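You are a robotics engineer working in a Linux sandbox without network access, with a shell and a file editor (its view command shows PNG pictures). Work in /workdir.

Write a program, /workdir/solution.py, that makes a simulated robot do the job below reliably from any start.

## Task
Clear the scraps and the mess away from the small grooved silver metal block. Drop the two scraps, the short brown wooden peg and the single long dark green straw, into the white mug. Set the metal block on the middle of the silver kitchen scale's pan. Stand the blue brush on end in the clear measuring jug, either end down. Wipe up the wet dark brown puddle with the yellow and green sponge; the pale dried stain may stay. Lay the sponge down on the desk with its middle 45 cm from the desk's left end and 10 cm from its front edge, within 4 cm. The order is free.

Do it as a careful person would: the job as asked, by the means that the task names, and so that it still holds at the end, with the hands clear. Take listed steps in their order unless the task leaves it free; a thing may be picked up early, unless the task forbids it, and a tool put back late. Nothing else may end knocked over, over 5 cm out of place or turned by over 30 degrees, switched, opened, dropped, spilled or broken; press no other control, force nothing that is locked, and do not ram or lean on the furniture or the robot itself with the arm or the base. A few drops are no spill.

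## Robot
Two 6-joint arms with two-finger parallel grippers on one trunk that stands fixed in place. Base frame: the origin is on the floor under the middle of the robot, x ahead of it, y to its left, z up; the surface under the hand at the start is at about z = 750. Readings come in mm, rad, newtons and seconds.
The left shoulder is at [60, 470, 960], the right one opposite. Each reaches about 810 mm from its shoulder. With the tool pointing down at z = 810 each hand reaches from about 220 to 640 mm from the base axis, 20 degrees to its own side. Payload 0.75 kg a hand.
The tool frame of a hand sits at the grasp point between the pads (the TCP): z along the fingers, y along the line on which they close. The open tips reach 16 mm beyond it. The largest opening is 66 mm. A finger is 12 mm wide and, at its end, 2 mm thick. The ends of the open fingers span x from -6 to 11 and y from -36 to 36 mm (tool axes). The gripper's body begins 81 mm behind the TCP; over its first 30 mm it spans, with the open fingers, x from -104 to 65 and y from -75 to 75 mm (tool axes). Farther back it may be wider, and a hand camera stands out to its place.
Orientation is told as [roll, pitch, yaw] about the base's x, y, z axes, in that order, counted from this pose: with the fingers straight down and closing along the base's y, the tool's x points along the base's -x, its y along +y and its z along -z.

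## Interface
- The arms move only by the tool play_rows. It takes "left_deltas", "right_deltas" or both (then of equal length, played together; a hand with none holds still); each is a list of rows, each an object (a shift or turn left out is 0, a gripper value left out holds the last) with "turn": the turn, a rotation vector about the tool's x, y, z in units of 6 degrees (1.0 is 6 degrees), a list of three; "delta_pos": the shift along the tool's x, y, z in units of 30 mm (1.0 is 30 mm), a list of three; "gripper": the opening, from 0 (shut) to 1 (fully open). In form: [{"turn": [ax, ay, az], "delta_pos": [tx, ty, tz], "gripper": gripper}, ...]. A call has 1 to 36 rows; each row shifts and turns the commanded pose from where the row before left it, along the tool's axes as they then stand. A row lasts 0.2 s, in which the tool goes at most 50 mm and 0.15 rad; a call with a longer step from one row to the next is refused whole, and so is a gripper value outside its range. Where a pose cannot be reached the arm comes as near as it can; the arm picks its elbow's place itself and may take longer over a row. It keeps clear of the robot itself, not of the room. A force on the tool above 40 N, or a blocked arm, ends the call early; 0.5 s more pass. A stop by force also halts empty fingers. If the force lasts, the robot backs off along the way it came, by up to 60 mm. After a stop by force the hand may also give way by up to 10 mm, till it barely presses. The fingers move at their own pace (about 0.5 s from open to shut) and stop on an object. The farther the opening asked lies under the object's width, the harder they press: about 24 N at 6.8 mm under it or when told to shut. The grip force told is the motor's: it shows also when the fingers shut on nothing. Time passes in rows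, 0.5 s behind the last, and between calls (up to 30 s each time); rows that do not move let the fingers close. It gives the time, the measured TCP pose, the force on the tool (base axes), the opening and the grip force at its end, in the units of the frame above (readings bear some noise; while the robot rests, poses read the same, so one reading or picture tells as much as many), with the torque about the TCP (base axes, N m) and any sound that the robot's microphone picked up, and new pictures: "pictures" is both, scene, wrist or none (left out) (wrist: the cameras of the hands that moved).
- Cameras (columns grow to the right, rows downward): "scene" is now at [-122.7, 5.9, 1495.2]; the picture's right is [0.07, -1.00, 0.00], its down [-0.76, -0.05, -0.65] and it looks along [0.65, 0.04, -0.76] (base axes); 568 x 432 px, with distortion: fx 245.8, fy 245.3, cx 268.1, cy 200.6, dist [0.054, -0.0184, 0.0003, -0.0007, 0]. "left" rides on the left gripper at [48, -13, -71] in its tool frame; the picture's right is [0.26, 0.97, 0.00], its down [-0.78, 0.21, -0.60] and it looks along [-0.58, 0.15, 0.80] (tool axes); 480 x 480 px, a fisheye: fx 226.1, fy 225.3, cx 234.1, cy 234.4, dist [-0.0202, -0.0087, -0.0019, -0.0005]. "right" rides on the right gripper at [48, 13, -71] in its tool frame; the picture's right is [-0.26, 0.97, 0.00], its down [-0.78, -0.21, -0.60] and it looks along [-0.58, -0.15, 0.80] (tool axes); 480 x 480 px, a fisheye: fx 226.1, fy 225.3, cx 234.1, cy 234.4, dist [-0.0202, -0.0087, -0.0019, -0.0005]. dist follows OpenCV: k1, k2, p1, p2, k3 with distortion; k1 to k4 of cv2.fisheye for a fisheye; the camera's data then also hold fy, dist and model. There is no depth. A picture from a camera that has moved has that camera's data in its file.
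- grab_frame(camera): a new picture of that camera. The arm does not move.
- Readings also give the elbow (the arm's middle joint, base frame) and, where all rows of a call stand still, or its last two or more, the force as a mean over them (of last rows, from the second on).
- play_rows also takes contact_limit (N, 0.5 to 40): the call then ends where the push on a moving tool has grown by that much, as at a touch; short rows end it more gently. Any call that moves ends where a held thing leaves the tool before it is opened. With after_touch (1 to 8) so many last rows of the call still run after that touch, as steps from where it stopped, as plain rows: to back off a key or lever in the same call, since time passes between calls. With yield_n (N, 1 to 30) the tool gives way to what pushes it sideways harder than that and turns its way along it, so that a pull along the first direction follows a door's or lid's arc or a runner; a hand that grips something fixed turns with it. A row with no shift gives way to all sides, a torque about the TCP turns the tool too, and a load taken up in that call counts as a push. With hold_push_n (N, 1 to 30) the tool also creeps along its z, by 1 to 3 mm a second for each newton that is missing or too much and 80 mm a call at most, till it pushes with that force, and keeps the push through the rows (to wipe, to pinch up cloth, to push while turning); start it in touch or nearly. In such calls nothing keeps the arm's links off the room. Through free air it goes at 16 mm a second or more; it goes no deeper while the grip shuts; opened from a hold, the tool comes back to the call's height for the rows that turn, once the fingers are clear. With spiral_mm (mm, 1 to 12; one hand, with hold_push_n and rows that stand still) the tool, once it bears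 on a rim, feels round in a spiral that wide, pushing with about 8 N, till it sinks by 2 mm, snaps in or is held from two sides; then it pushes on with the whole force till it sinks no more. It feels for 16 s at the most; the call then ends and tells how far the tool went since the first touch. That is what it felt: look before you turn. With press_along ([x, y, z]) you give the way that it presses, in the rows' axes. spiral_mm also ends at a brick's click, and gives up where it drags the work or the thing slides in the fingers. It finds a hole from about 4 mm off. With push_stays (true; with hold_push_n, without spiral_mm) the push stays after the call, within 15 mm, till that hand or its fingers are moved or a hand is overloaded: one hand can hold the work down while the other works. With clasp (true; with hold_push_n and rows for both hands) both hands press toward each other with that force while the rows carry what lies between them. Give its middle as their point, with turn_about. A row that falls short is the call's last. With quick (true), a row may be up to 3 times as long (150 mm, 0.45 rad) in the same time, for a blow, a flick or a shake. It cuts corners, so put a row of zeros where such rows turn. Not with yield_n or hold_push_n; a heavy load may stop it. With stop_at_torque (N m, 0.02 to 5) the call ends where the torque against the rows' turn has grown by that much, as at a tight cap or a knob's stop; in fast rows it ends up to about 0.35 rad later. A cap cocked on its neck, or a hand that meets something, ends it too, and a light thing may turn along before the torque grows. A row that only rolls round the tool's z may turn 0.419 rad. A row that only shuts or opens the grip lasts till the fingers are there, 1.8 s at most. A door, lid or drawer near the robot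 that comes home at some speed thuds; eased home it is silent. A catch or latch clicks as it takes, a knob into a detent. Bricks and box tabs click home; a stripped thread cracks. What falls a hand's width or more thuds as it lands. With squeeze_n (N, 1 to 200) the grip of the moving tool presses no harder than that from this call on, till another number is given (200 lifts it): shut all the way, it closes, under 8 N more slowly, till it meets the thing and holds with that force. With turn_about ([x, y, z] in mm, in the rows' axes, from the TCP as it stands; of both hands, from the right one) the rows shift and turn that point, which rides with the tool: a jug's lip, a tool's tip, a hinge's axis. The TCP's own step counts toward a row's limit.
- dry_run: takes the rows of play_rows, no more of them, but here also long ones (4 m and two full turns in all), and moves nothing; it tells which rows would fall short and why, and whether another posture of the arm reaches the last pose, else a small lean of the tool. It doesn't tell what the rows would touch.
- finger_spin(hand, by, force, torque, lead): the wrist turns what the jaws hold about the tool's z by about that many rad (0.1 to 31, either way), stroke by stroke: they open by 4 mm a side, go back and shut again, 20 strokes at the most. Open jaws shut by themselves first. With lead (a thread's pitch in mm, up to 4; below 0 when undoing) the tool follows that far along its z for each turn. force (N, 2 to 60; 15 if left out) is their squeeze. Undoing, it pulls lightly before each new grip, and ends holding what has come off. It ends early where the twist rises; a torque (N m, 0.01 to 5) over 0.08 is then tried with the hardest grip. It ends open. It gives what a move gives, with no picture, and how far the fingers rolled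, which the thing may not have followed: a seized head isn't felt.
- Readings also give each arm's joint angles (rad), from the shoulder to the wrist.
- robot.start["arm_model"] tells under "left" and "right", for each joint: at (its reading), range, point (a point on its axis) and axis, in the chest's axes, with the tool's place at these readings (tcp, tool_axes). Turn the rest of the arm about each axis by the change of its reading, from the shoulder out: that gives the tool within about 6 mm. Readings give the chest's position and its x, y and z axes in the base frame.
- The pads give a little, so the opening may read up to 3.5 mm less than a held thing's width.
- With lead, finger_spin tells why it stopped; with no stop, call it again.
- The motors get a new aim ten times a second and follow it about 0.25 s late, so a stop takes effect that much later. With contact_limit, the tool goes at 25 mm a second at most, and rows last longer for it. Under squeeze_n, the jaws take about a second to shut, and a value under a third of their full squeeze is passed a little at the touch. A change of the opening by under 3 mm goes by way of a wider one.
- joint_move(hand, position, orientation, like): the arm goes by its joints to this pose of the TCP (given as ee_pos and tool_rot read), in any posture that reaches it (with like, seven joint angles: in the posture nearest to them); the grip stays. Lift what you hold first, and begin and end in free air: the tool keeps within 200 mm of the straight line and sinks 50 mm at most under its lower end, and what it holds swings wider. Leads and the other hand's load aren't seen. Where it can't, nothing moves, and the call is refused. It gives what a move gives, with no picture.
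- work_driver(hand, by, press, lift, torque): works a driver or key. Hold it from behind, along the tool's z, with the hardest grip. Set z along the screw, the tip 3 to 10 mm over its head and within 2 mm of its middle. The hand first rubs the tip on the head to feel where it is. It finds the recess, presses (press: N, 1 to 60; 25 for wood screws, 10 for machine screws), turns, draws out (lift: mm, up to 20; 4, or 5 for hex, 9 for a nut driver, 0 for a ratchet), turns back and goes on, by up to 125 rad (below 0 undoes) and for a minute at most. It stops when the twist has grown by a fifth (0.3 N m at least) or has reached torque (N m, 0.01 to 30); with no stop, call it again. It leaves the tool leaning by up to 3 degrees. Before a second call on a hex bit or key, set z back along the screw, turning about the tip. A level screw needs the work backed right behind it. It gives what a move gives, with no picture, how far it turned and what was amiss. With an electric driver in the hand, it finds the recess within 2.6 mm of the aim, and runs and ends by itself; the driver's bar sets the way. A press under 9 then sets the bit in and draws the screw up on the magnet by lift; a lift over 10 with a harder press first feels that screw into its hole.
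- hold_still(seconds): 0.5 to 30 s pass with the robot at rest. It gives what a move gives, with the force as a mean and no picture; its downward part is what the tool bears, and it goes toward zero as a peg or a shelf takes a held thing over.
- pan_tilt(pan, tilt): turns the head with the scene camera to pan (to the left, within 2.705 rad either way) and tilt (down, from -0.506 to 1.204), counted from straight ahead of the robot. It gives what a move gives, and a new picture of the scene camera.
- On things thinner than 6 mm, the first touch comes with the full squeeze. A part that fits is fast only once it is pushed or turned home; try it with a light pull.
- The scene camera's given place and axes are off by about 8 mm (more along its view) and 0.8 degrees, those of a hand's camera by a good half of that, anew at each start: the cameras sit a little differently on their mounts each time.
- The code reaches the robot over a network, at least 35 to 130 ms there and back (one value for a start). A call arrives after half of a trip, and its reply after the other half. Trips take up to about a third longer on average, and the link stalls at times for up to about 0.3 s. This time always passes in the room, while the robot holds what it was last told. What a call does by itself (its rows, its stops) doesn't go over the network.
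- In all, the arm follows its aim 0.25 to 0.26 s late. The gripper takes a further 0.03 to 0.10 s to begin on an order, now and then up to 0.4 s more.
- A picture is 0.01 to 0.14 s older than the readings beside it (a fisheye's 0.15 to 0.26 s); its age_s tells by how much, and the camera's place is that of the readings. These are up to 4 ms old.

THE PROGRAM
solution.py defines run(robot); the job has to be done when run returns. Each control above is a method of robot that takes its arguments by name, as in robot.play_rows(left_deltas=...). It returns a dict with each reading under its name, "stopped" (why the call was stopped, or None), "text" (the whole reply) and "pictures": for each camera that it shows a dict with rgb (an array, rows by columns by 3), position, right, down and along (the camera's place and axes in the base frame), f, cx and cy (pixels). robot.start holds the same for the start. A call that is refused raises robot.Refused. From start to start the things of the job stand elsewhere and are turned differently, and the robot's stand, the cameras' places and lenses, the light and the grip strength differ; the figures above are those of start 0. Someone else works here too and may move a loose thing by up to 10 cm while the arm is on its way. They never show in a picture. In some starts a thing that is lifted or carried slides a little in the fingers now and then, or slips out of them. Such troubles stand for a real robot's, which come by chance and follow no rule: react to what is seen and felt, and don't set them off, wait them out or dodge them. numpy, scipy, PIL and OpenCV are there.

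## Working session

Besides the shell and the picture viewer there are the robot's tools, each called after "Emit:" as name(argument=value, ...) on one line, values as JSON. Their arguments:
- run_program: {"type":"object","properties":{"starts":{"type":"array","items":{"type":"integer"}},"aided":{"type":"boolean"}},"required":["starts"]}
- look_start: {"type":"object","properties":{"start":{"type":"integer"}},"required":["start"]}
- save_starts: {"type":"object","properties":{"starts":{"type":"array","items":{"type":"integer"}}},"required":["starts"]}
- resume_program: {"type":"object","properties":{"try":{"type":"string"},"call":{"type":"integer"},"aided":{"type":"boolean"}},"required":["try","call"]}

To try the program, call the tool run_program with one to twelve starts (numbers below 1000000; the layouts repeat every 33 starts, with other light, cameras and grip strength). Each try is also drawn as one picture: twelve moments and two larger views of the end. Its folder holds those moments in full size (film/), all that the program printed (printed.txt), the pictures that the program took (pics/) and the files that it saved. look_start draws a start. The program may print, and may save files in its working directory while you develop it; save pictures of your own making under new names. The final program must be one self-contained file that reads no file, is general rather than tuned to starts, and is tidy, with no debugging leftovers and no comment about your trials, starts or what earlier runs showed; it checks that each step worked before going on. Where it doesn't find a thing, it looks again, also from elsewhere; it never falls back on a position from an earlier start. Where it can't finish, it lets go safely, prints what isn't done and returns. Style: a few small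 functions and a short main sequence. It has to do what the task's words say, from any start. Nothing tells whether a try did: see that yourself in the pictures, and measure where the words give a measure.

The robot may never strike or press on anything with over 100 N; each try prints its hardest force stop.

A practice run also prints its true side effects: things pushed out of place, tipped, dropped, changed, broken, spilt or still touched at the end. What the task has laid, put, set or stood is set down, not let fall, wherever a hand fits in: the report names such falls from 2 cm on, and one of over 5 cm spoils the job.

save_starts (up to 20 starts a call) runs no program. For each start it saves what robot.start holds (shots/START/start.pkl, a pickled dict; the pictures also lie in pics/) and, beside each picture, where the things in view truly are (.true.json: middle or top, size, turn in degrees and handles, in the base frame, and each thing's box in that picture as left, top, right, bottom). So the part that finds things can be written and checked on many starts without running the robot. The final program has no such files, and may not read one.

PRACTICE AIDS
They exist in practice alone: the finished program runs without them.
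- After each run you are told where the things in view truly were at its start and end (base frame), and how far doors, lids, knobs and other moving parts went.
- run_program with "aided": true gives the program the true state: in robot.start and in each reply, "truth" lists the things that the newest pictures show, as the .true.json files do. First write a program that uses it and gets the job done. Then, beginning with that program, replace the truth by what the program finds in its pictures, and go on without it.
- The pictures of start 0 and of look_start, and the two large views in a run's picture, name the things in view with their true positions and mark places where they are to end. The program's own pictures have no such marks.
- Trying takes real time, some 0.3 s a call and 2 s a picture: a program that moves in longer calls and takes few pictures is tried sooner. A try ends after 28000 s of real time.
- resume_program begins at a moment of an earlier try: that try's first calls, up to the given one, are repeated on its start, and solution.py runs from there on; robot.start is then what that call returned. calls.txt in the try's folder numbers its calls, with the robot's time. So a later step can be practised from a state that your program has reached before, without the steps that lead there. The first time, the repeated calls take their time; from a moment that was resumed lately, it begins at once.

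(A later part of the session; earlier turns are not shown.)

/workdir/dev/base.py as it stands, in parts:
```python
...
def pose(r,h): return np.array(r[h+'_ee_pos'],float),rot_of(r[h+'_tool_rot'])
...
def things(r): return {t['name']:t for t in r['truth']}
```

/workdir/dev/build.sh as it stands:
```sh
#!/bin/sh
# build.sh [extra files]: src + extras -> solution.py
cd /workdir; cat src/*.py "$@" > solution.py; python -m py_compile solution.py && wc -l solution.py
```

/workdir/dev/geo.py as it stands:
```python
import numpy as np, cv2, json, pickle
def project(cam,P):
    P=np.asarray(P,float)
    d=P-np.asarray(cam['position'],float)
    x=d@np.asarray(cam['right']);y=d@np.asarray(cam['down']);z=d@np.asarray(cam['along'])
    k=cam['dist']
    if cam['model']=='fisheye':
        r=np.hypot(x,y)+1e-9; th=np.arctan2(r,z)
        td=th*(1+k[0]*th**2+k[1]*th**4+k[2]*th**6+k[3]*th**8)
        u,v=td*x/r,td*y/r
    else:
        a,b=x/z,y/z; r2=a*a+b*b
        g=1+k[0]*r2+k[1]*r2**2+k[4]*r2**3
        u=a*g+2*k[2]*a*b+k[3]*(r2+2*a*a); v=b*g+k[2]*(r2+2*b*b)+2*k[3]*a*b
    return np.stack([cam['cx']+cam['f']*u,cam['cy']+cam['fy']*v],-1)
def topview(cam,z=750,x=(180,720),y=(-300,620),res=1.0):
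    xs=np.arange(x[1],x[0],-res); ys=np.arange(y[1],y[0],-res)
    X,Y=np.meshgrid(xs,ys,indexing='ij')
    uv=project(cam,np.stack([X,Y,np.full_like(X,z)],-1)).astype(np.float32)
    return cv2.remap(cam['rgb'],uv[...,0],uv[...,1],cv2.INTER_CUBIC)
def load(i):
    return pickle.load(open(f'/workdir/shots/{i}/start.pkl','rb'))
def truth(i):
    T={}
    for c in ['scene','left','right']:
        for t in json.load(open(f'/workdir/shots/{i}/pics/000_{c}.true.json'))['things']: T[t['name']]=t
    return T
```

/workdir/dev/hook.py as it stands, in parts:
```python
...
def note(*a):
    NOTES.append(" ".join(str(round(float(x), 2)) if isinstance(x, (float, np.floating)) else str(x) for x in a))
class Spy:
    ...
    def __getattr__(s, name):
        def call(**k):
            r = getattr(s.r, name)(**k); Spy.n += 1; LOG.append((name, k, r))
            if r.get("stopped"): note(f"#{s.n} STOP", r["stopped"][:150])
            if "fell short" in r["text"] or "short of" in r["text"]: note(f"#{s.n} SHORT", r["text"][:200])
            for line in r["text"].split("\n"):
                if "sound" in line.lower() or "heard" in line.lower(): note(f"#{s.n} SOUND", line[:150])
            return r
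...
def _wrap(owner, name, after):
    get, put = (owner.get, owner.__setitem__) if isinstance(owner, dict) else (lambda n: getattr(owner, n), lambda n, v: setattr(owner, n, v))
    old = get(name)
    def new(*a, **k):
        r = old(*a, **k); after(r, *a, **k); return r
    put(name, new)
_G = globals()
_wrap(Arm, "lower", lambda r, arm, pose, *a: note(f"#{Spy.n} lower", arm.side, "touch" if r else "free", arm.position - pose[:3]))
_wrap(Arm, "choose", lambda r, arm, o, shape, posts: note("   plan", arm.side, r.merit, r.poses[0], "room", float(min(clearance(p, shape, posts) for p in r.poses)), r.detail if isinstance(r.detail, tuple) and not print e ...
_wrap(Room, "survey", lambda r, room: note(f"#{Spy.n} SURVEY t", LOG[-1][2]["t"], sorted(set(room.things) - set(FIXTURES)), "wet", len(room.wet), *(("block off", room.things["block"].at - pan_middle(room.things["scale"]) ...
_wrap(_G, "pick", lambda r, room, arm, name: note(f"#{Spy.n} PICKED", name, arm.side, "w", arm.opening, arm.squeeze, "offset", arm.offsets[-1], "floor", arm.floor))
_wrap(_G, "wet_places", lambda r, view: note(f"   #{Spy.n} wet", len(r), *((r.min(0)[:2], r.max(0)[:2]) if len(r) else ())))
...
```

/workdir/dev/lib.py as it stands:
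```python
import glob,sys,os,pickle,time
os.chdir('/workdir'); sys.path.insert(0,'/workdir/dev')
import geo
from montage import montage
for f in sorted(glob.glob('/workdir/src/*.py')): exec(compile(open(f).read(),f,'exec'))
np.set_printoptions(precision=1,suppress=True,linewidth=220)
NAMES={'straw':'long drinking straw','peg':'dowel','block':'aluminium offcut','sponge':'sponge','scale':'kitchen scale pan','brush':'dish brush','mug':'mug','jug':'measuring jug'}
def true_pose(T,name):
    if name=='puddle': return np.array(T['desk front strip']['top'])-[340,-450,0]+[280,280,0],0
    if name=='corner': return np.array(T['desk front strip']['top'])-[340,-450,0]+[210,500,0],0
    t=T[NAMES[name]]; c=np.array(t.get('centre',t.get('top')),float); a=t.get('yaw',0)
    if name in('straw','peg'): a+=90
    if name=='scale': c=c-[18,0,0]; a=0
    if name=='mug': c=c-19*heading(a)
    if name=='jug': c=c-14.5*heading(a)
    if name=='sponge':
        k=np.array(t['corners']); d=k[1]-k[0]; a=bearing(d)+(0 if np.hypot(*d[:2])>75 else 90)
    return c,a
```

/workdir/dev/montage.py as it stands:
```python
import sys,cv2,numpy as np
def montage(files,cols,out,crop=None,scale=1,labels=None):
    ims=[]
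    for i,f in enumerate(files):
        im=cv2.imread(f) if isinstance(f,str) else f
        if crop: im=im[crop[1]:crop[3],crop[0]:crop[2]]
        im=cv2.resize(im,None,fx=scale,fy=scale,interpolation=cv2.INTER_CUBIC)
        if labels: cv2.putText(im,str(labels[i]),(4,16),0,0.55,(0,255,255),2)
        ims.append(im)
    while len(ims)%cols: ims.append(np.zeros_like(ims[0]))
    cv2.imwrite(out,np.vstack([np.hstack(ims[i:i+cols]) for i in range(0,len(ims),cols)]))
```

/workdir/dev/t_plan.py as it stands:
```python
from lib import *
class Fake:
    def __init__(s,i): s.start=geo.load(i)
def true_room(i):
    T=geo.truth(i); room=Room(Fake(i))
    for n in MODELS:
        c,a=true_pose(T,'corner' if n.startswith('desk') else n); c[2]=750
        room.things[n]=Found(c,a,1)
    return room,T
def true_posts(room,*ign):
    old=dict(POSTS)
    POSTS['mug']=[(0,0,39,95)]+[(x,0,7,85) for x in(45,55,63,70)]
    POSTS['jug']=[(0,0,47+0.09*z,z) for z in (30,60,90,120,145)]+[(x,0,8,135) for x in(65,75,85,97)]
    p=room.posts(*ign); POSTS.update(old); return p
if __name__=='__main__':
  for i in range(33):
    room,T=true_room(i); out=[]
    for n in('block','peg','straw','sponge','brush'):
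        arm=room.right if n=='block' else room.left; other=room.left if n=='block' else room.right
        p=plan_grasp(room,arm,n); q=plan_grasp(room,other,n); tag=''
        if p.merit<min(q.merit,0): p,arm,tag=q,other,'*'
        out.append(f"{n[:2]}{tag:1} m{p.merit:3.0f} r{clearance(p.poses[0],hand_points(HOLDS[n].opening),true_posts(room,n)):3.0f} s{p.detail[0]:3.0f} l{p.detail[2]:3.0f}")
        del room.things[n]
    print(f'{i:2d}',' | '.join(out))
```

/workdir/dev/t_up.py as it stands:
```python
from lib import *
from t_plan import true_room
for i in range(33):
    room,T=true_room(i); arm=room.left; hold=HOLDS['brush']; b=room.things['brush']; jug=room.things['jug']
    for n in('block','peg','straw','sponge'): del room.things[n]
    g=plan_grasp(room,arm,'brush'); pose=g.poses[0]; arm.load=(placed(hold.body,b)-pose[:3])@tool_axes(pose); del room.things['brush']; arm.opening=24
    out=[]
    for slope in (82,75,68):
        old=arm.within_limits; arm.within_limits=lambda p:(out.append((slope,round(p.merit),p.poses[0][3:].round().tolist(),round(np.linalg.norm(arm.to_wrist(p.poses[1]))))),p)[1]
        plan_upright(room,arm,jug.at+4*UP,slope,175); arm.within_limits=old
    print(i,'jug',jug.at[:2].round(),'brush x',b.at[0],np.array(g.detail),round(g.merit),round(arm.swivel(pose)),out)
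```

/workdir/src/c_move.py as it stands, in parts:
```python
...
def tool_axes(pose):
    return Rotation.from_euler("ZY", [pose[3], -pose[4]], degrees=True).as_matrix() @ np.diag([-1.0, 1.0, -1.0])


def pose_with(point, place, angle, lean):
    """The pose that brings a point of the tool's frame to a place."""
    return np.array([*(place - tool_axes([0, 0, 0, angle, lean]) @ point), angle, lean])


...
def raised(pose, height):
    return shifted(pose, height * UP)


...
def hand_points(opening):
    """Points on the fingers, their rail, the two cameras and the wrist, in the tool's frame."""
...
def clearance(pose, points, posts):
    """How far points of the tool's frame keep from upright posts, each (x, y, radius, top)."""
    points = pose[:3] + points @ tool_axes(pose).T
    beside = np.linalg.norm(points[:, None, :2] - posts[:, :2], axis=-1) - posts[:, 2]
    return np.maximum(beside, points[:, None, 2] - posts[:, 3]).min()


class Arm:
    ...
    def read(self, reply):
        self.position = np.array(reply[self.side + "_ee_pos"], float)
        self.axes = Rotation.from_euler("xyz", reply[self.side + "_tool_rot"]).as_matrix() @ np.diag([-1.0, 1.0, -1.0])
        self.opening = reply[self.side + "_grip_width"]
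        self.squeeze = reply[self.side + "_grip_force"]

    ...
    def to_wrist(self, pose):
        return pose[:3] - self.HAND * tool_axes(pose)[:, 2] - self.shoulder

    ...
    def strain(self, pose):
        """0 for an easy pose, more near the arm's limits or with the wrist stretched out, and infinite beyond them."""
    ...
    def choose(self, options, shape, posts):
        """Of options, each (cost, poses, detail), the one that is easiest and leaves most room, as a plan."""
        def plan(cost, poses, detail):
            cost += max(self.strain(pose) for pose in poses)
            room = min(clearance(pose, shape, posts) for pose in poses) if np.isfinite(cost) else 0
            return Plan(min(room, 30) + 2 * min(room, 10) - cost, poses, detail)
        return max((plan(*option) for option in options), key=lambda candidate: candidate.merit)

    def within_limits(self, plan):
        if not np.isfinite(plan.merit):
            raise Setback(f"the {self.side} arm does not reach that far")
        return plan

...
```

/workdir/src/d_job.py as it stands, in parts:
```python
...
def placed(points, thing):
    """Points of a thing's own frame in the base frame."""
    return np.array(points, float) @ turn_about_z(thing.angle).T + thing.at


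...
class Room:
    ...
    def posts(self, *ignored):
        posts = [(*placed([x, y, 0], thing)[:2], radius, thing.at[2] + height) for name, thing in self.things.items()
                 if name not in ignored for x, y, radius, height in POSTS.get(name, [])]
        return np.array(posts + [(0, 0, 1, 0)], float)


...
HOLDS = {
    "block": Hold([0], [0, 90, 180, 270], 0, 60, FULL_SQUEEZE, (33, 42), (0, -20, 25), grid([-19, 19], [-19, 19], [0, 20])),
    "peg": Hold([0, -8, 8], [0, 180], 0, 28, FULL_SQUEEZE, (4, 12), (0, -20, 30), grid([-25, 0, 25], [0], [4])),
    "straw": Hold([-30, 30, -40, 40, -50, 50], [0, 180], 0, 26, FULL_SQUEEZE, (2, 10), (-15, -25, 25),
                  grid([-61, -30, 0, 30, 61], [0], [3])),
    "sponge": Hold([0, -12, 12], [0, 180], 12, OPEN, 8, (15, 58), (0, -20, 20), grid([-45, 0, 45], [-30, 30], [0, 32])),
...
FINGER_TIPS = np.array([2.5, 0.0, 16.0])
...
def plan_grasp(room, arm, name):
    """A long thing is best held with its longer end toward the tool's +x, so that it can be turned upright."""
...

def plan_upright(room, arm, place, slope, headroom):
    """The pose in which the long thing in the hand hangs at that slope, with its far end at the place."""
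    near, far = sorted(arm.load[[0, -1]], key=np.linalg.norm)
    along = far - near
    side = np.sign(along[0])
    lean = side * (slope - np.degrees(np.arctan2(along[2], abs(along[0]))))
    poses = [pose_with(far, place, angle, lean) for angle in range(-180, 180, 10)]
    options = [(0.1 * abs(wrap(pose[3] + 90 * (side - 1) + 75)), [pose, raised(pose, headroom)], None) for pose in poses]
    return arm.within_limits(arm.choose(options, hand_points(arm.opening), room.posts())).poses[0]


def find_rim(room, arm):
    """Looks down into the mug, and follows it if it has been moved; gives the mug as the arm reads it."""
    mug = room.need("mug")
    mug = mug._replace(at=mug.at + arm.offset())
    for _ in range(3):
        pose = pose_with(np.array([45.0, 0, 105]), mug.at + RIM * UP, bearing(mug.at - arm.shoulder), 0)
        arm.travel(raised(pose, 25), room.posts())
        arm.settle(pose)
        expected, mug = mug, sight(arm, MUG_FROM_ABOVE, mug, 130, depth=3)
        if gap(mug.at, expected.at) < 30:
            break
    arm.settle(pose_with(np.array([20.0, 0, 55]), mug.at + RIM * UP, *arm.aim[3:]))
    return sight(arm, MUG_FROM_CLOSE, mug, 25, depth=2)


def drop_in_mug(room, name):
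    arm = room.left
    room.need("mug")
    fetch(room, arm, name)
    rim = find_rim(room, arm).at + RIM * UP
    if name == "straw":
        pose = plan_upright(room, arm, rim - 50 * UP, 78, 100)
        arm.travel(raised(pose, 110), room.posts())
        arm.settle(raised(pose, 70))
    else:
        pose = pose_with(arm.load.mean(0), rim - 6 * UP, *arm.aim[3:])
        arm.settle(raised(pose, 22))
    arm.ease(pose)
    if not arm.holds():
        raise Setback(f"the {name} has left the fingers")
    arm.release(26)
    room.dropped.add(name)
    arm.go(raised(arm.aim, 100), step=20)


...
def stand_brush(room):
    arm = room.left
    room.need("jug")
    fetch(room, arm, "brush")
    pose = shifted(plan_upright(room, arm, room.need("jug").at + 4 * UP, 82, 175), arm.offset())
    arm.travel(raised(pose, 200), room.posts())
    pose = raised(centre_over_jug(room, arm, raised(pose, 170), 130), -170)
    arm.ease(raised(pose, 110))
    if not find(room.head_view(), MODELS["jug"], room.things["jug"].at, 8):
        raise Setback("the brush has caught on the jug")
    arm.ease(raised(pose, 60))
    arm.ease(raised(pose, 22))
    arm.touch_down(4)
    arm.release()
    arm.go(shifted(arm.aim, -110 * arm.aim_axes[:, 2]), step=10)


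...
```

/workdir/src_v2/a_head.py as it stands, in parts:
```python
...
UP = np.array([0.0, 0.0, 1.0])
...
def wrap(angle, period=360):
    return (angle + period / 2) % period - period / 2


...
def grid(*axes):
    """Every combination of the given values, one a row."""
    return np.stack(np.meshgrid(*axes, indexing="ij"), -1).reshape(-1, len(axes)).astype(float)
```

```bash
cd /workdir && sed -i 's/round(p.merit)/round(max(p.merit,-999))/' dev/t_up.py && python dev/t_up.py
```

```text
0 jug [525. 102.] brush x 240.0 [-85. 180. -10.] 29 148 [(82, 47, [-80.0, 73.0], 541), (75, 49, [-70.0, 66.0], 553), (68, 41, [-60.0, 59.0], 577)]
1 jug [544.  98.] brush x 290.0 [-85. 180. -15.] 30 139 [(82, 49, [-70.0, 68.0], 551), (75, 42, [-60.0, 61.0], 573), (68, -999, [-180.0, 54.0], 734)]
2 jug [595.  81.] brush x 240.0 [-85. 180. -10.] 29 148 [(82, 41, [-60.0, 73.0], 571), (75, -999, [-180.0, 66.0], 810), (68, -999, [-180.0, 59.0], 785)]
3 jug [617.  73.] brush x 290.0 [-85. 180. -15.] 30 144 [(82, -999, [-180.0, 68.0], 855), (75, -999, [-180.0, 61.0], 830), (68, -999, [-180.0, 54.0], 804)]
4 jug [597.  77.] brush x 290.0 [-85. 180. -15.] 30 139 [(82, 38, [-50.0, 68.0], 577), (75, -999, [-180.0, 61.0], 812), (68, -999, [-180.0, 54.0], 786)]
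5 jug [601. 122.] brush x 240.0 [-85. 180.  -5.] 27 145 [(82, 35, [-60.0, 78.0], 548), (75, 35, [-50.0, 71.0], 570), (68, -999, [-180.0, 64.0], 772)]
6 jug [561.  87.] brush x 240.0 [-85. 180. -10.] 29 148 [(82, 46, [-70.0, 73.0], 556), (75, 41, [-60.0, 66.0], 576), (68, -999, [-180.0, 59.0], 755)]
7 jug [599.  89.] brush x 240.0 [-85. 180.  -5.] 27 145 [(82, 35, [-60.0, 78.0], 559), (75, 33, [-50.0, 71.0], 583), (68, -999, [-180.0, 64.0], 786)]
8 jug [497. 105.] brush x 240.0 [-85. 180. -10.] 29 148 [(82, 47, [-80.0, 73.0], 517), (75, 50, [-80.0, 66.0], 544), (68, 46, [-70.0, 59.0], 562)]
9 jug [574. 103.] brush x 240.0 [-85. 180. -10.] 29 148 [(82, 45, [-70.0, 73.0], 561), (75, 40, [-60.0, 66.0], 579), (68, -999, [-180.0, 59.0], 758)]
10 jug [539.  65.] brush x 290.0 [-85. 180.   0.] 26 145 [(82, 30, [-80.0, 83.0], 547), (75, 34, [-70.0, 76.0], 556), (68, 29, [-60.0, 69.0], 577)]
11 jug [540.  79.] brush x 240.0 [-85. 180. -10.] 29 148 [(82, 46, [-70.0, 73.0], 544), (75, 44, [-60.0, 66.0], 565), (68, -999, [-180.0, 59.0], 743)]
12 jug [538.  64.] brush x 240.0 [-85. 180. -15.] 29 150 [(82, 46, [-70.0, 68.0], 561), (75, 38, [-60.0, 61.0], 585), (68, -999, [-180.0, 54.0], 747)]
13 jug [585.  52.] brush x 240.0 [-85. 180. -15.] 29 150 [(82, 34, [-20.0, 68.0], 586), (75, -999, [-180.0, 61.0], 815), (68, -999, [-180.0, 54.0], 789)]
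14 jug [611.  92.] brush x 240.0 [-85. 180.  -5.] 26 145 [(82, 33, [-60.0, 78.0], 569), (75, -999, [-180.0, 71.0], 819), (68, -999, [-180.0, 64.0], 795)]
15 jug [571. 103.] brush x 290.0 [-85. 180. -15.] 30 139 [(82, 47, [-60.0, 68.0], 555), (75, 38, [-50.0, 61.0], 583), (68, -999, [-180.0, 54.0], 752)]
16 jug [529. 136.] brush x 240.0 [-85. 180.  -5.] 27 145 [(82, 39, [-90.0, 78.0], 545), (75, 44, [-80.0, 71.0], 545), (68, 45, [-60.0, 64.0], 549)]
17 jug [551. 109.] brush x 240.0 [-85. 180. -10.] 29 148 [(82, 47, [-70.0, 73.0], 540), (75, 46, [-60.0, 66.0], 559), (68, 37, [-50.0, 59.0], 588)]
18 jug [600.  80.] brush x 240.0 [-85. 180. -10.] 29 148 [(82, 39, [-60.0, 73.0], 576), (75, -999, [-180.0, 66.0], 815), (68, -999, [-180.0, 59.0], 790)]
19 jug [520. 128.] brush x 240.0 [-85. 180.  -5.] 27 145 [(82, 39, [-90.0, 78.0], 540), (75, 44, [-80.0, 71.0], 541), (68, 45, [-70.0, 64.0], 555)]
20 jug [539.  93.] brush x 240.0 [-85. 180. -10.] 29 148 [(82, 46, [-80.0, 73.0], 555), (75, 47, [-60.0, 66.0], 556), (68, 37, [-50.0, 59.0], 586)]
21 jug [541. 127.] brush x 240.0 [-85. 180.  -5.] 27 145 [(82, 39, [-80.0, 78.0], 535), (75, 43, [-70.0, 71.0], 542), (68, 41, [-60.0, 64.0], 562)]
22 jug [514. 151.] brush x 240.0 [-85. 180.  -5.] 27 145 [(82, 39, [-90.0, 78.0], 527), (75, 44, [-80.0, 71.0], 527), (68, 46, [-70.0, 64.0], 539)]
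23 jug [617. 138.] brush x 290.0 [-85. 180. -10.] 29 136 [(82, 42, [-50.0, 73.0], 553), (75, -999, [-180.0, 66.0], 802), (68, -999, [-180.0, 59.0], 777)]
24 jug [553. 101.] brush x 240.0 [-85. 180. -10.] 29 148 [(82, 47, [-70.0, 73.0], 544), (75, 45, [-60.0, 66.0], 564), (68, -999, [-180.0, 59.0], 742)]
25 jug [508. 105.] brush x 240.0 [-85. 180. -10.] 29 148 [(82, 47, [-80.0, 73.0], 525), (75, 50, [-70.0, 66.0], 538), (68, 45, [-60.0, 59.0], 563)]
26 jug [587. 165.] brush x 240.0 [-85. 180.  -5.] 27 145 [(82, 38, [-70.0, 78.0], 540), (75, 42, [-60.0, 71.0], 552), (68, 37, [-50.0, 64.0], 575)]
27 jug [534.  34.] brush x 240.0 [-85. 180. -15.] 29 150 [(82, 43, [-70.0, 68.0], 572), (75, -999, [-180.0, 61.0], 784), (68, -999, [-180.0, 54.0], 761)]
28 jug [475. 116.] brush x 240.0 [-85. 180. -10.] 29 148 [(82, 47, [-90.0, 73.0], 516), (75, 50, [-80.0, 66.0], 522), (68, 50, [-80.0, 59.0], 550)]
29 jug [519.  86.] brush x 240.0 [-85. 180. -10.] 29 148 [(82, 47, [-80.0, 73.0], 542), (75, 48, [-70.0, 66.0], 556), (68, 40, [-60.0, 59.0], 581)]
30 jug [621. 181.] brush x 240.0 [-85. 180.  -5.] 27 145 [(82, 36, [-60.0, 78.0], 547), (75, 38, [-50.0, 71.0], 564), (68, -999, [-180.0, 64.0], 765)]
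31 jug [594. 101.] brush x 240.0 [-85. 180.  -5.] 27 145 [(82, 35, [-60.0, 78.0], 550), (75, 34, [-60.0, 71.0], 582), (68, -999, [-180.0, 64.0], 776)]
32 jug [511.  95.] brush x 240.0 [-85. 180. -10.] 29 148 [(82, 47, [-80.0, 73.0], 532), (75, 50, [-70.0, 66.0], 545), (68, 43, [-60.0, 59.0], 570)]
```

```bash
cd /workdir && cat > dev/t_up2.py <<'E'
from lib import *
from t_plan import true_room
for i in (3,):
    room,T=true_room(i); arm=room.left; hold=HOLDS['brush']; b=room.things['brush']; jug=room.things['jug']
    g=plan_grasp(room,arm,'brush'); pose=g.poses[0]; arm.load=(placed(hold.body,b)-pose[:3])@tool_axes(pose); del room.things['brush']; arm.opening=24
    far=arm.load[-1]; print(arm.load[[0,-1]],arm.shoulder)
    for lean in (61,68,75,82):
      for a in range(-80,11,10):
        p=pose_with(far,jug.at+4*UP,a,lean); print(lean,a,p[:3],[round(np.linalg.norm(arm.to_wrist(raised(p,h)))) for h in(0,175)],[round(float(arm.strain(raised(p,h))),1) for h in(0,175)],round(clearance(p,hand_points(24),room.posts())))
E
python dev/t_up2.py
```

```text
[[-32.3   0.   -8.8]
 [210.8  -0.   50.1]] [ 60.  469.9 960.1]
61 -80 [627.6  15.2 962.6] [615, 666] [inf, inf] 42
61 -70 [637.5  17.9 962.6] [600, 653] [inf, inf] 42
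61 -60 [646.7  22.2 962.6] [589, 642] [inf, inf] 42
61 -50 [655.   28.  962.6] [581, 635] [8.9, inf] 42
61 -40 [662.2  35.2 962.6] [577, 631] [12.0, inf] 42
61 -30 [668.1  43.6 962.6] [577, 631] [11.7, inf] 42
61 -20 [672.4  52.8 962.6] [582, 635] [9.0, inf] 42
61 -10 [675.   62.6 962.6] [590, 643] [inf, inf] 42
61 0 [675.9  72.8 962.6] [602, 654] [inf, inf] 42
61 10 [675.   82.9 962.6] [617, 667] [inf, inf] 42
68 -80 [623.1  40.7 968.2] [591, 640] [inf, inf] 37
68 -70 [628.6  42.2 968.2] [571, 621] [6.1, inf] 37
68 -60 [633.7  44.6 968.2] [555, 607] [1.5, inf] 37
68 -50 [638.4  47.8 968.2] [544, 597] [7.9, inf] 37
68 -40 [642.4  51.8 968.2] [539, 591] [inf, inf] 37
68 -30 [645.7  56.5 968.2] [539, 592] [inf, inf] 37
68 -20 [648.1  61.6 968.2] [545, 597] [6.7, inf] 37
68 -10 [649.5  67.1 968.2] [557, 608] [1.9, inf] 37
68 0 [650.   72.8 968.2] [573, 623] [6.6, inf] 37
68 10 [649.5  78.4 968.2] [593, 642] [inf, inf] 37
75 -80 [618.6  66.7 970.6] [570, 614] [5.7, inf] 29
75 -70 [619.6  66.9 970.6] [544, 591] [0.0, inf] 29
75 -60 [620.6  67.4 970.6] [524, 572] [1.4, 6.2] 29
75 -50 [621.5  68.  970.6] [509, 559] [8.7, 2.4] 29
75 -40 [622.2  68.8 970.6] [502, 552] [inf, 9.3] 29
75 -30 [622.8  69.7 970.6] [503, 552] [inf, 8.9] 29
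75 -20 [623.3  70.6 970.6] [511, 559] [7.4, 2.7] 29
75 -10 [623.6  71.7 970.6] [526, 573] [1.2, 6.6] 29
75 0 [623.7  72.8 970.6] [547, 593] [0.0, inf] 29
75 10 [623.6  73.8 970.6] [573, 617] [6.4, inf] 29
82 -80 [614.   92.7 969.7] [552, 590] [0.9, inf] 29
82 -70 [610.6  91.8 969.7] [521, 561] [2.1, 3.2] 29
82 -60 [607.4  90.3 969.7] [496, 538] [4.4, 0.0] 29
82 -50 [604.5  88.3 969.7] [478, 522] [7.6, 5.0] 29
82 -40 [602.   85.8 969.7] [469, 513] [inf, inf] 29
82 -30 [599.9  82.9 969.7] [469, 514] [inf, inf] 29
82 -20 [598.5  79.7 969.7] [479, 523] [7.3, 3.7] 29
82 -10 [597.5  76.3 969.7] [498, 540] [4.1, 0.0] 29
82 0 [597.2  72.8 969.7] [524, 564] [1.9, 3.9] 29
82 10 [597.5  69.2 969.7] [555, 593] [1.7, inf] 29
```

```bash
cd /workdir && python - <<'E'
p='/workdir/src/d_job.py'; s=open(p).read()
def sub(a,b,new):
    global s
    i=s.index(a); j=s.index(b,i); s=s[:i]+new+s[j:]
sub('def plan_upright','def find_rim','''def plan_upright(room, arm, place, headroom):
    """The pose in which the long thing in the hand hangs nearly upright, with its far end at the place.

    The hand is best turned across the head camera's view, where it hides nothing.
    """
    near, far = sorted(arm.load[[0, -1]], key=np.linalg.norm)
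    along = far - near
    side, droop = np.sign(along[0]), np.degrees(np.arctan2(along[2], abs(along[0])))
    options = []
    for slope, angle in grid([76, 82, 89], range(-180, 180, 10)):
        pose = pose_with(far, place, angle, side * (slope - droop))
        cost = 0.1 * abs(wrap(angle + 90 * (side - 1) + 75)) + 0.5 * abs(slope - 82)
        options.append((cost, [pose, raised(pose, headroom)], None))
    return arm.within_limits(arm.choose(options, hand_points(arm.opening), room.posts())).poses[0]


''')
s=s.replace("rim - 50 * UP, 78, 100)","rim - 50 * UP, 110)").replace("4 * UP, 82, 175)","4 * UP, 175)")
open(p,'w').write(s)
p='/workdir/dev/hook.py'; s=open(p).read()
s=s.replace('''if "fell short" in r["text"] or "short of" in r["text"]: note(f"#{s.n} SHORT", r["text"][:200])''','''for key in r:
                if "out of reach" in key: note(f"#{s.n} SHORT", key[:5], r[key])
                if "leant" in key: note(f"#{s.n} LEANT", key)''')
s=s.replace('''_wrap(Arm, "lower", lambda r, arm, pose, *a: note(f"#{Spy.n} lower", arm.side, "touch" if r else "free", arm.position - pose[:3]))''','''_wrap(Arm, "touch_down", lambda r, arm, *a: note(f"#{Spy.n} touch", arm.side, arm.position, "load low", float((arm.position + np.vstack([FINGER_TIPS, arm.load]) @ arm.axes.T)[:, 2].min())))''')
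s=s.replace(''', "floor", arm.floor))''','''))''')
open(p,'w').write(s)
E
timeout 500 python dev/fake.py | grep -v "\['#[0-9]* All done.'\]"; dev/build.sh dev/hook.py
```

```text
1075 solution.py
```

Emit:
run_program(starts=[20,22,16,3])

```text
start 20: the program ran to its end; ended at 601 s after 263 calls; force stops 1, the hardest at 40 N; side effects: none; picture: runs/017_start20/film.png
truly, at the start (base frame, mm): dowel middle [364.0, 25.0, 754.0], turned -90.0 degrees; mug middle [490.0, 361.0, 797.0], turned 92.0 degrees; long drinking straw middle [319.0, 218.0, 753.0], turned 20.0 degrees; aluminium offcut middle [351.0, 99.0, 760.0], turned 138.0 degrees; kitchen scale pan top [398.0, -110.0, 768.0], turned -90.0 degrees; dish brush middle [240.0, 60.0, 770.0], turned -90.0 degrees; measuring jug middle [527.0, 102.0, 822.0], turned 143.0 degrees; sponge middle [299.0, 404.0, 766.0]; desk front strip top [340.0, -450.0, 750.0], turned -90.0 degrees; kitchen scale tare button middle [294.0, -165.0, 769.0], slid to -0.0 (shut 0.0, open 2.0); kitchen scale middle [380.0, -110.0, 759.0], turned -90.0 degrees; dial middle [540.0, 250.0, 798.0], turned to 0.0 degrees (shut 0.0, open 355.0); kitchen timer middle [540.0, 250.0, 767.0], turned -90.0 degrees; short stirring straw middle [688.0, 262.0, 794.0], turned -90.0 degrees
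truly, at the end (base frame, mm): mug middle [490.0, 361.0, 797.0], turned 92.0 degrees; long drinking straw middle [481.0, 353.0, 812.0], turned 81.0 degrees; aluminium offcut middle [395.0, -111.0, 778.0], turned 135.0 degrees; kitchen scale pan top [398.0, -110.0, 768.0], turned -90.0 degrees; dish brush middle [527.0, 119.0, 863.0], turned -52.0 degrees; measuring jug middle [528.0, 102.0, 822.0], turned 143.0 degrees; sponge middle [322.0, 58.0, 783.0]; desk front strip top [340.0, -450.0, 750.0], turned -90.0 degrees; control key middle [505.0, -368.0, 770.0], slid to -0.0 (shut 0.0, open 3.0); function key middle [514.0, -392.0, 770.0], slid to -0.0 (shut 0.0, open 3.0); alt key middle [522.0, -415.0, 770.0], slid to -0.0 (shut 0.0, open 3.0); shift key middle [525.0, -368.0, 771.0], slid to -0.0 (shut 0.0, open 3.0); letter z key middle [536.0, -397.0, 771.0], slid to -0.0 (shut 0.0, open 3.0); kitchen scale tare button middle [294.0, -165.0, 769.0], slid to -0.0 (shut 0.0, open 2.0); letter x key middle [542.0, -415.0, 771.0], slid to -0.0 (shut 0.0, open 3.0); letter c key middle [548.0, -433.0, 771.0], slid to -0.0 (shut 0.0, open 3.0)
truly, parts that move: kitchen scale tare button slides from 0 (shut) to 2 (open) mm: -0 at the start, -0 to -0 on the way, -0 at the end; dial turns from 0 (shut) to 355 (open) degrees: 0 at the start, 0 to 0 on the way, 0 at the end; control key slides from 0 (shut) to 3 (open) mm: -0 at the start, -0 to -0 on the way, -0 at the end; function key slides from 0 (shut) to 3 (open) mm: -0 at the start, -0 to -0 on the way, -0 at the end; alt key slides from 0 (shut) to 3 (open) mm: -0 at the start, -0 to -0 on the way, -0 at the end; shift key slides from 0 (shut) to 3 (open) mm: -0 at the start, -0 to -0 on the way, -0 at the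 end; letter z key slides from 0 (shut) to 3 (open) mm: -0 at the start, -0 to -0 on the way, -0 at the end; letter x key slides from 0 (shut) to 3 (open) mm: -0 at the start, -0 to -0 on the way, -0 at the end
#104 the left arm was stopped in row 26 (left hand): the force on the tool passed its limit at 40 N (the readings are from after the stop); the commanded pose is now the measured one
#154 the left arm was stopped in row 6 (left hand): the held thing left the tool; the commanded pose is now the measured one
#218 the left hand's camera does not show the thing where it was
#226 the left hand's camera does not show the thing where it was
#248 the left hand's camera does not show the thing where it was
#262 the sponge is nowhere to be seen
#263 Not done: the straw is not in the mug; the puddle is not wiped up; the sponge is not in its place

start 22: the program ran to its end; ended at 662 s after 258 calls; force stops 1, the hardest at 42 N; side effects: sponge was laid on the spill, not wiped over it; picture: runs/017_start22/film.png
truly, at the start (base frame, mm): dowel middle [364.0, 75.0, 754.0], turned -90.0 degrees; mug middle [446.0, 315.0, 797.0], turned -101.0 degrees; long drinking straw middle [319.0, 268.0, 753.0], turned 20.0 degrees; aluminium offcut middle [368.0, 159.0, 760.0], turned -31.0 degrees; kitchen scale pan top [398.0, -60.0, 768.0], turned -90.0 degrees; dish brush middle [240.0, 110.0, 770.0], turned -90.0 degrees; measuring jug middle [528.0, 150.0, 822.0], turned -3.0 degrees; sponge middle [454.0, 433.0, 766.0]; desk front strip top [340.0, -400.0, 750.0], turned -90.0 degrees; dial middle [540.0, 300.0, 798.0], turned to 0.0 degrees (shut 0.0, open 355.0); kitchen timer middle [540.0, 300.0, 767.0], turned -90.0 degrees
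truly, at the end (base frame, mm): mug middle [445.0, 309.0, 797.0], turned -102.0 degrees; long drinking straw middle [452.0, 322.0, 809.0], turned 8.0 degrees; aluminium offcut middle [395.0, -63.0, 778.0], turned -39.0 degrees; kitchen scale pan top [398.0, -60.0, 768.0], turned -90.0 degrees; dish brush middle [498.0, 118.0, 873.0], turned 63.0 degrees; measuring jug middle [528.0, 150.0, 822.0], turned -3.0 degrees; sponge middle [453.0, 434.0, 783.0]; desk front strip top [340.0, -400.0, 750.0], turned -90.0 degrees; alt key middle [522.0, -365.0, 770.0], slid to -0.0 (shut 0.0, open 3.0); function key middle [514.0, -342.0, 770.0], slid to -0.0 (shut 0.0, open 3.0); control key middle [505.0, -318.0, 770.0], slid to -0.0 (shut 0.0, open 3.0); space key middle [548.0, -438.0, 770.0], slid to -0.0 (shut 0.0, open 3.0); computer mouse middle [510.0, -595.0, 769.0], turned -174.0 degrees; letter z key middle [536.0, -347.0, 771.0], slid to -0.0 (shut 0.0, open 3.0); letter x key middle [542.0, -365.0, 771.0], slid to -0.0 (shut 0.0, open 3.0); shift key middle [525.0, -318.0, 771.0], slid to -0.0 (shut 0.0, open 3.0)
truly, parts that move: dial turns from 0 (shut) to 355 (open) degrees: 0 at the start, 0 to 0 on the way, 0 at the end; alt key slides from 0 (shut) to 3 (open) mm: -0 at the start, -0 to -0 on the way, -0 at the end; function key slides from 0 (shut) to 3 (open) mm: -0 at the start, -0 to -0 on the way, -0 at the end; control key slides from 0 (shut) to 3 (open) mm: -0 at the start, -0 to -0 on the way, -0 at the end; space key slides from 0 (shut) to 3 (open) mm: -0 at the start, -0 to -0 on the way, -0 at the end; letter z key slides from 0 (shut) to 3 (open) mm: -0 at the start, -0 to -0 on the way, -0 at the end; letter x key slides from 0 (shut) to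 3 (open) mm: -0 at the start, -0 to -0 on the way, -0 at the end; kitchen scale tare button slides from 0 (shut) to 2 (open) mm: -0 at the start, -0 to -0 on the way, -0 at the end
#141 the left arm was stopped in row 18 (left hand): the force on the tool passed its limit at 42 N (the readings are from after the stop); the commanded pose is now the measured one
#164 the sponge is nowhere to be seen
#176 the sponge is nowhere to be seen
#188 the sponge is nowhere to be seen
#225 the left hand's camera does not show the thing where it was
#232 the left hand's camera does not show the thing where it was
#245 the sponge is nowhere to be seen
#257 the sponge is nowhere to be seen
#258 Not done: the straw is not in the mug; the puddle is not wiped up; the sponge is not in its place

start 16: the program ran to its end; ended at 619 s after 289 calls; force stops 1, the hardest at 40 N; side effects: none; picture: runs/017_start16/film.png
truly, at the start (base frame, mm): dowel middle [364.0, 75.0, 754.0], turned -90.0 degrees; mug middle [419.0, 350.0, 797.0], turned -5.0 degrees; long drinking straw middle [319.0, 268.0, 753.0], turned 20.0 degrees; aluminium offcut middle [407.0, 132.0, 760.0], turned -147.0 degrees; kitchen scale pan top [398.0, -60.0, 768.0], turned -90.0 degrees; dish brush middle [240.0, 110.0, 770.0], turned -90.0 degrees; measuring jug middle [533.0, 150.0, 822.0], turned 75.0 degrees; sponge middle [424.0, 510.0, 766.0]; desk front strip top [340.0, -400.0, 750.0], turned -90.0 degrees; dial middle [540.0, 300.0, 798.0], turned to 0.0 degrees (shut 0.0, open 355.0); kitchen timer middle [540.0, 300.0, 767.0], turned -90.0 degrees
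truly, at the end (base frame, mm): mug middle [419.0, 350.0, 797.0], turned -5.0 degrees; long drinking straw middle [399.0, 335.0, 813.0], turned 104.0 degrees; aluminium offcut middle [396.0, -54.0, 778.0], turned 140.0 degrees; kitchen scale pan top [398.0, -61.0, 768.0], turned -90.0 degrees; dish brush middle [489.0, 104.0, 870.0], turned 93.0 degrees; measuring jug middle [510.0, 153.0, 822.0], turned 67.0 degrees; sponge middle [303.0, 89.0, 782.0]; desk front strip top [340.0, -400.0, 750.0], turned -90.0 degrees; alt key middle [522.0, -365.0, 770.0], slid to -0.0 (shut 0.0, open 3.0); function key middle [514.0, -342.0, 770.0], slid to -0.0 (shut 0.0, open 3.0); control key middle [505.0, -318.0, 770.0], slid to -0.0 (shut 0.0, open 3.0); computer mouse middle [510.0, -595.0, 769.0], turned -174.0 degrees; space key middle [548.0, -438.0, 770.0], slid to -0.0 (shut 0.0, open 3.0); letter z key middle [536.0, -347.0, 771.0], slid to -0.0 (shut 0.0, open 3.0); letter x key middle [542.0, -365.0, 771.0], slid to -0.0 (shut 0.0, open 3.0); shift key middle [525.0, -318.0, 771.0], slid to -0.0 (shut 0.0, open 3.0)
truly, parts that move: dial turns from 0 (shut) to 355 (open) degrees: 0 at the start, 0 to 0 on the way, 0 at the end; alt key slides from 0 (shut) to 3 (open) mm: -0 at the start, -0 to -0 on the way, -0 at the end; function key slides from 0 (shut) to 3 (open) mm: -0 at the start, -0 to -0 on the way, -0 at the end; control key slides from 0 (shut) to 3 (open) mm: -0 at the start, -0 to -0 on the way, -0 at the end; space key slides from 0 (shut) to 3 (open) mm: -0 at the start, -0 to -0 on the way, -0 at the end; letter z key slides from 0 (shut) to 3 (open) mm: -0 at the start, -0 to -0 on the way, -0 at the end; letter x key slides from 0 (shut) to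 3 (open) mm: -0 at the start, -0 to -0 on the way, -0 at the end; kitchen scale tare button slides from 0 (shut) to 2 (open) mm: -0 at the start, -0 to -0 on the way, -0 at the end
#16 the left arm was stopped in row 1 (left hand): the force on the tool passed its limit at 40 N (the readings are from after the stop); the commanded pose is now the measured one
#160 the left hand's camera does not show the thing where it was
#169 the left hand's camera does not show the thing where it was
#182 the sponge is nowhere to be seen
#234 the fingers missed the peg
#254 the left arm does not get to its aim
#258 the left arm does not get to its aim
#261 the left arm does not get to its aim
#264 the left arm does not get to its aim
#270 the left arm does not get to its aim
#273 the left arm does not get to its aim
#276 the left arm does not get to its aim
#284 the left arm does not get to its aim
#287 the left arm does not get to its aim
#289 Not done: the peg is not in the mug; the sponge is not in its place

start 3: the program ran to its end; ended at 746 s after 357 calls; force stops 5, the hardest at 40 N; side effects: none; picture: runs/017_start3/film.png
truly, at the start (base frame, mm): dowel middle [414.0, -25.0, 754.0], turned -90.0 degrees; mug middle [484.0, 216.0, 797.0], turned -85.0 degrees; long drinking straw middle [369.0, 168.0, 753.0], turned 20.0 degrees; aluminium offcut middle [425.0, 39.0, 760.0], turned -160.0 degrees; kitchen scale pan top [448.0, -160.0, 768.0], turned -90.0 degrees; dish brush middle [290.0, 10.0, 770.0], turned -90.0 degrees; measuring jug middle [603.0, 72.0, 822.0], turned -177.0 degrees; sponge middle [437.0, 352.0, 766.0]; desk front strip top [390.0, -500.0, 750.0], turned -90.0 degrees; kitchen scale tare button middle [344.0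, -215.0, 769.0], slid to -0.0 (shut 0.0, open 2.0); kitchen scale middle [430.0, -160.0, 759.0], turned -90.0 degrees; dial middle [590.0, 200.0, 798.0], turned to 0.0 degrees (shut 0.0, open 355.0)
truly, at the end (base frame, mm): mug middle [484.0, 216.0, 797.0], turned -85.0 degrees; aluminium offcut middle [448.0, -154.0, 778.0], turned -139.0 degrees; kitchen scale pan top [448.0, -161.0, 768.0], turned -90.0 degrees; dish brush middle [290.0, 10.0, 770.0], turned -90.0 degrees; measuring jug middle [603.0, 72.0, 822.0], turned -177.0 degrees; sponge middle [387.0, 21.0, 766.0]; desk front strip top [390.0, -500.0, 750.0], turned -90.0 degrees; kitchen scale tare button middle [344.0, -216.0, 769.0], slid to -0.0 (shut 0.0, open 2.0); control key middle [555.0, -418.0, 770.0], slid to -0.0 (shut 0.0, open 3.0); function key middle [564.0, -443.0, 770.0], slid to -0.0 (shut 0.0, open 3.0); alt key middle [572.0, -465.0, 770.0], slid to -0.0 (shut 0.0, open 3.0); shift key middle [575.0, -418.0, 771.0], slid to -0.0 (shut 0.0, open 3.0); letter z key middle [586.0, -447.0, 771.0], slid to -0.0 (shut 0.0, open 3.0)
truly, parts that move: kitchen scale tare button slides from 0 (shut) to 2 (open) mm: -0 at the start, -0 to -0 on the way, -0 at the end; dial turns from 0 (shut) to 355 (open) degrees: 0 at the start, 0 to 0 on the way, 0 at the end; control key slides from 0 (shut) to 3 (open) mm: -0 at the start, -0 to -0 on the way, -0 at the end; function key slides from 0 (shut) to 3 (open) mm: -0 at the start, -0 to -0 on the way, -0 at the end; alt key slides from 0 (shut) to 3 (open) mm: -0 at the start, -0 to -0 on the way, -0 at the end; shift key slides from 0 (shut) to 3 (open) mm: -0 at the start, -0 to -0 on the way, -0 at the end; top desk pedestal drawer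 slides from 0 (shut) to 455 (open) mm: 0 at the start, 0 to 0 on the way, 0 at the end; caps lock key slides from 0 (shut) to 3 (open) mm: -0 at the start, -0 to -0 on the way, -0 at the end
#19 the right arm was stopped in row 1 (right hand): the force on the tool passed its limit at 40 N (the readings are from after the stop); the commanded pose is now the measured one
#125 the left arm was stopped in row 31 (left hand): the force on the tool passed its limit at 40 N (the readings are from after the stop); the commanded pose is now the measured one
#220 the left arm was stopped in row 1 (left hand): the force on the tool passed its limit at 40 N (the readings are from after the stop); the commanded pose is now the measured one
#238 the fingers missed the brush
#256 the left arm was stopped in row 1 (left hand): the force on the tool passed its limit at 40 N (the readings are from after the stop); the commanded pose is now the measured one
#274 the left arm was stopped in row 1 (left hand): the force on the tool passed its limit at 40 N (the readings are from after the stop); the commanded pose is now the measured one
#336 the fingers missed the brush
#354 the fingers missed the brush
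#357 Not done: the puddle is not wiped up; the sponge is not in its place; the brush does not stand in the jug
```

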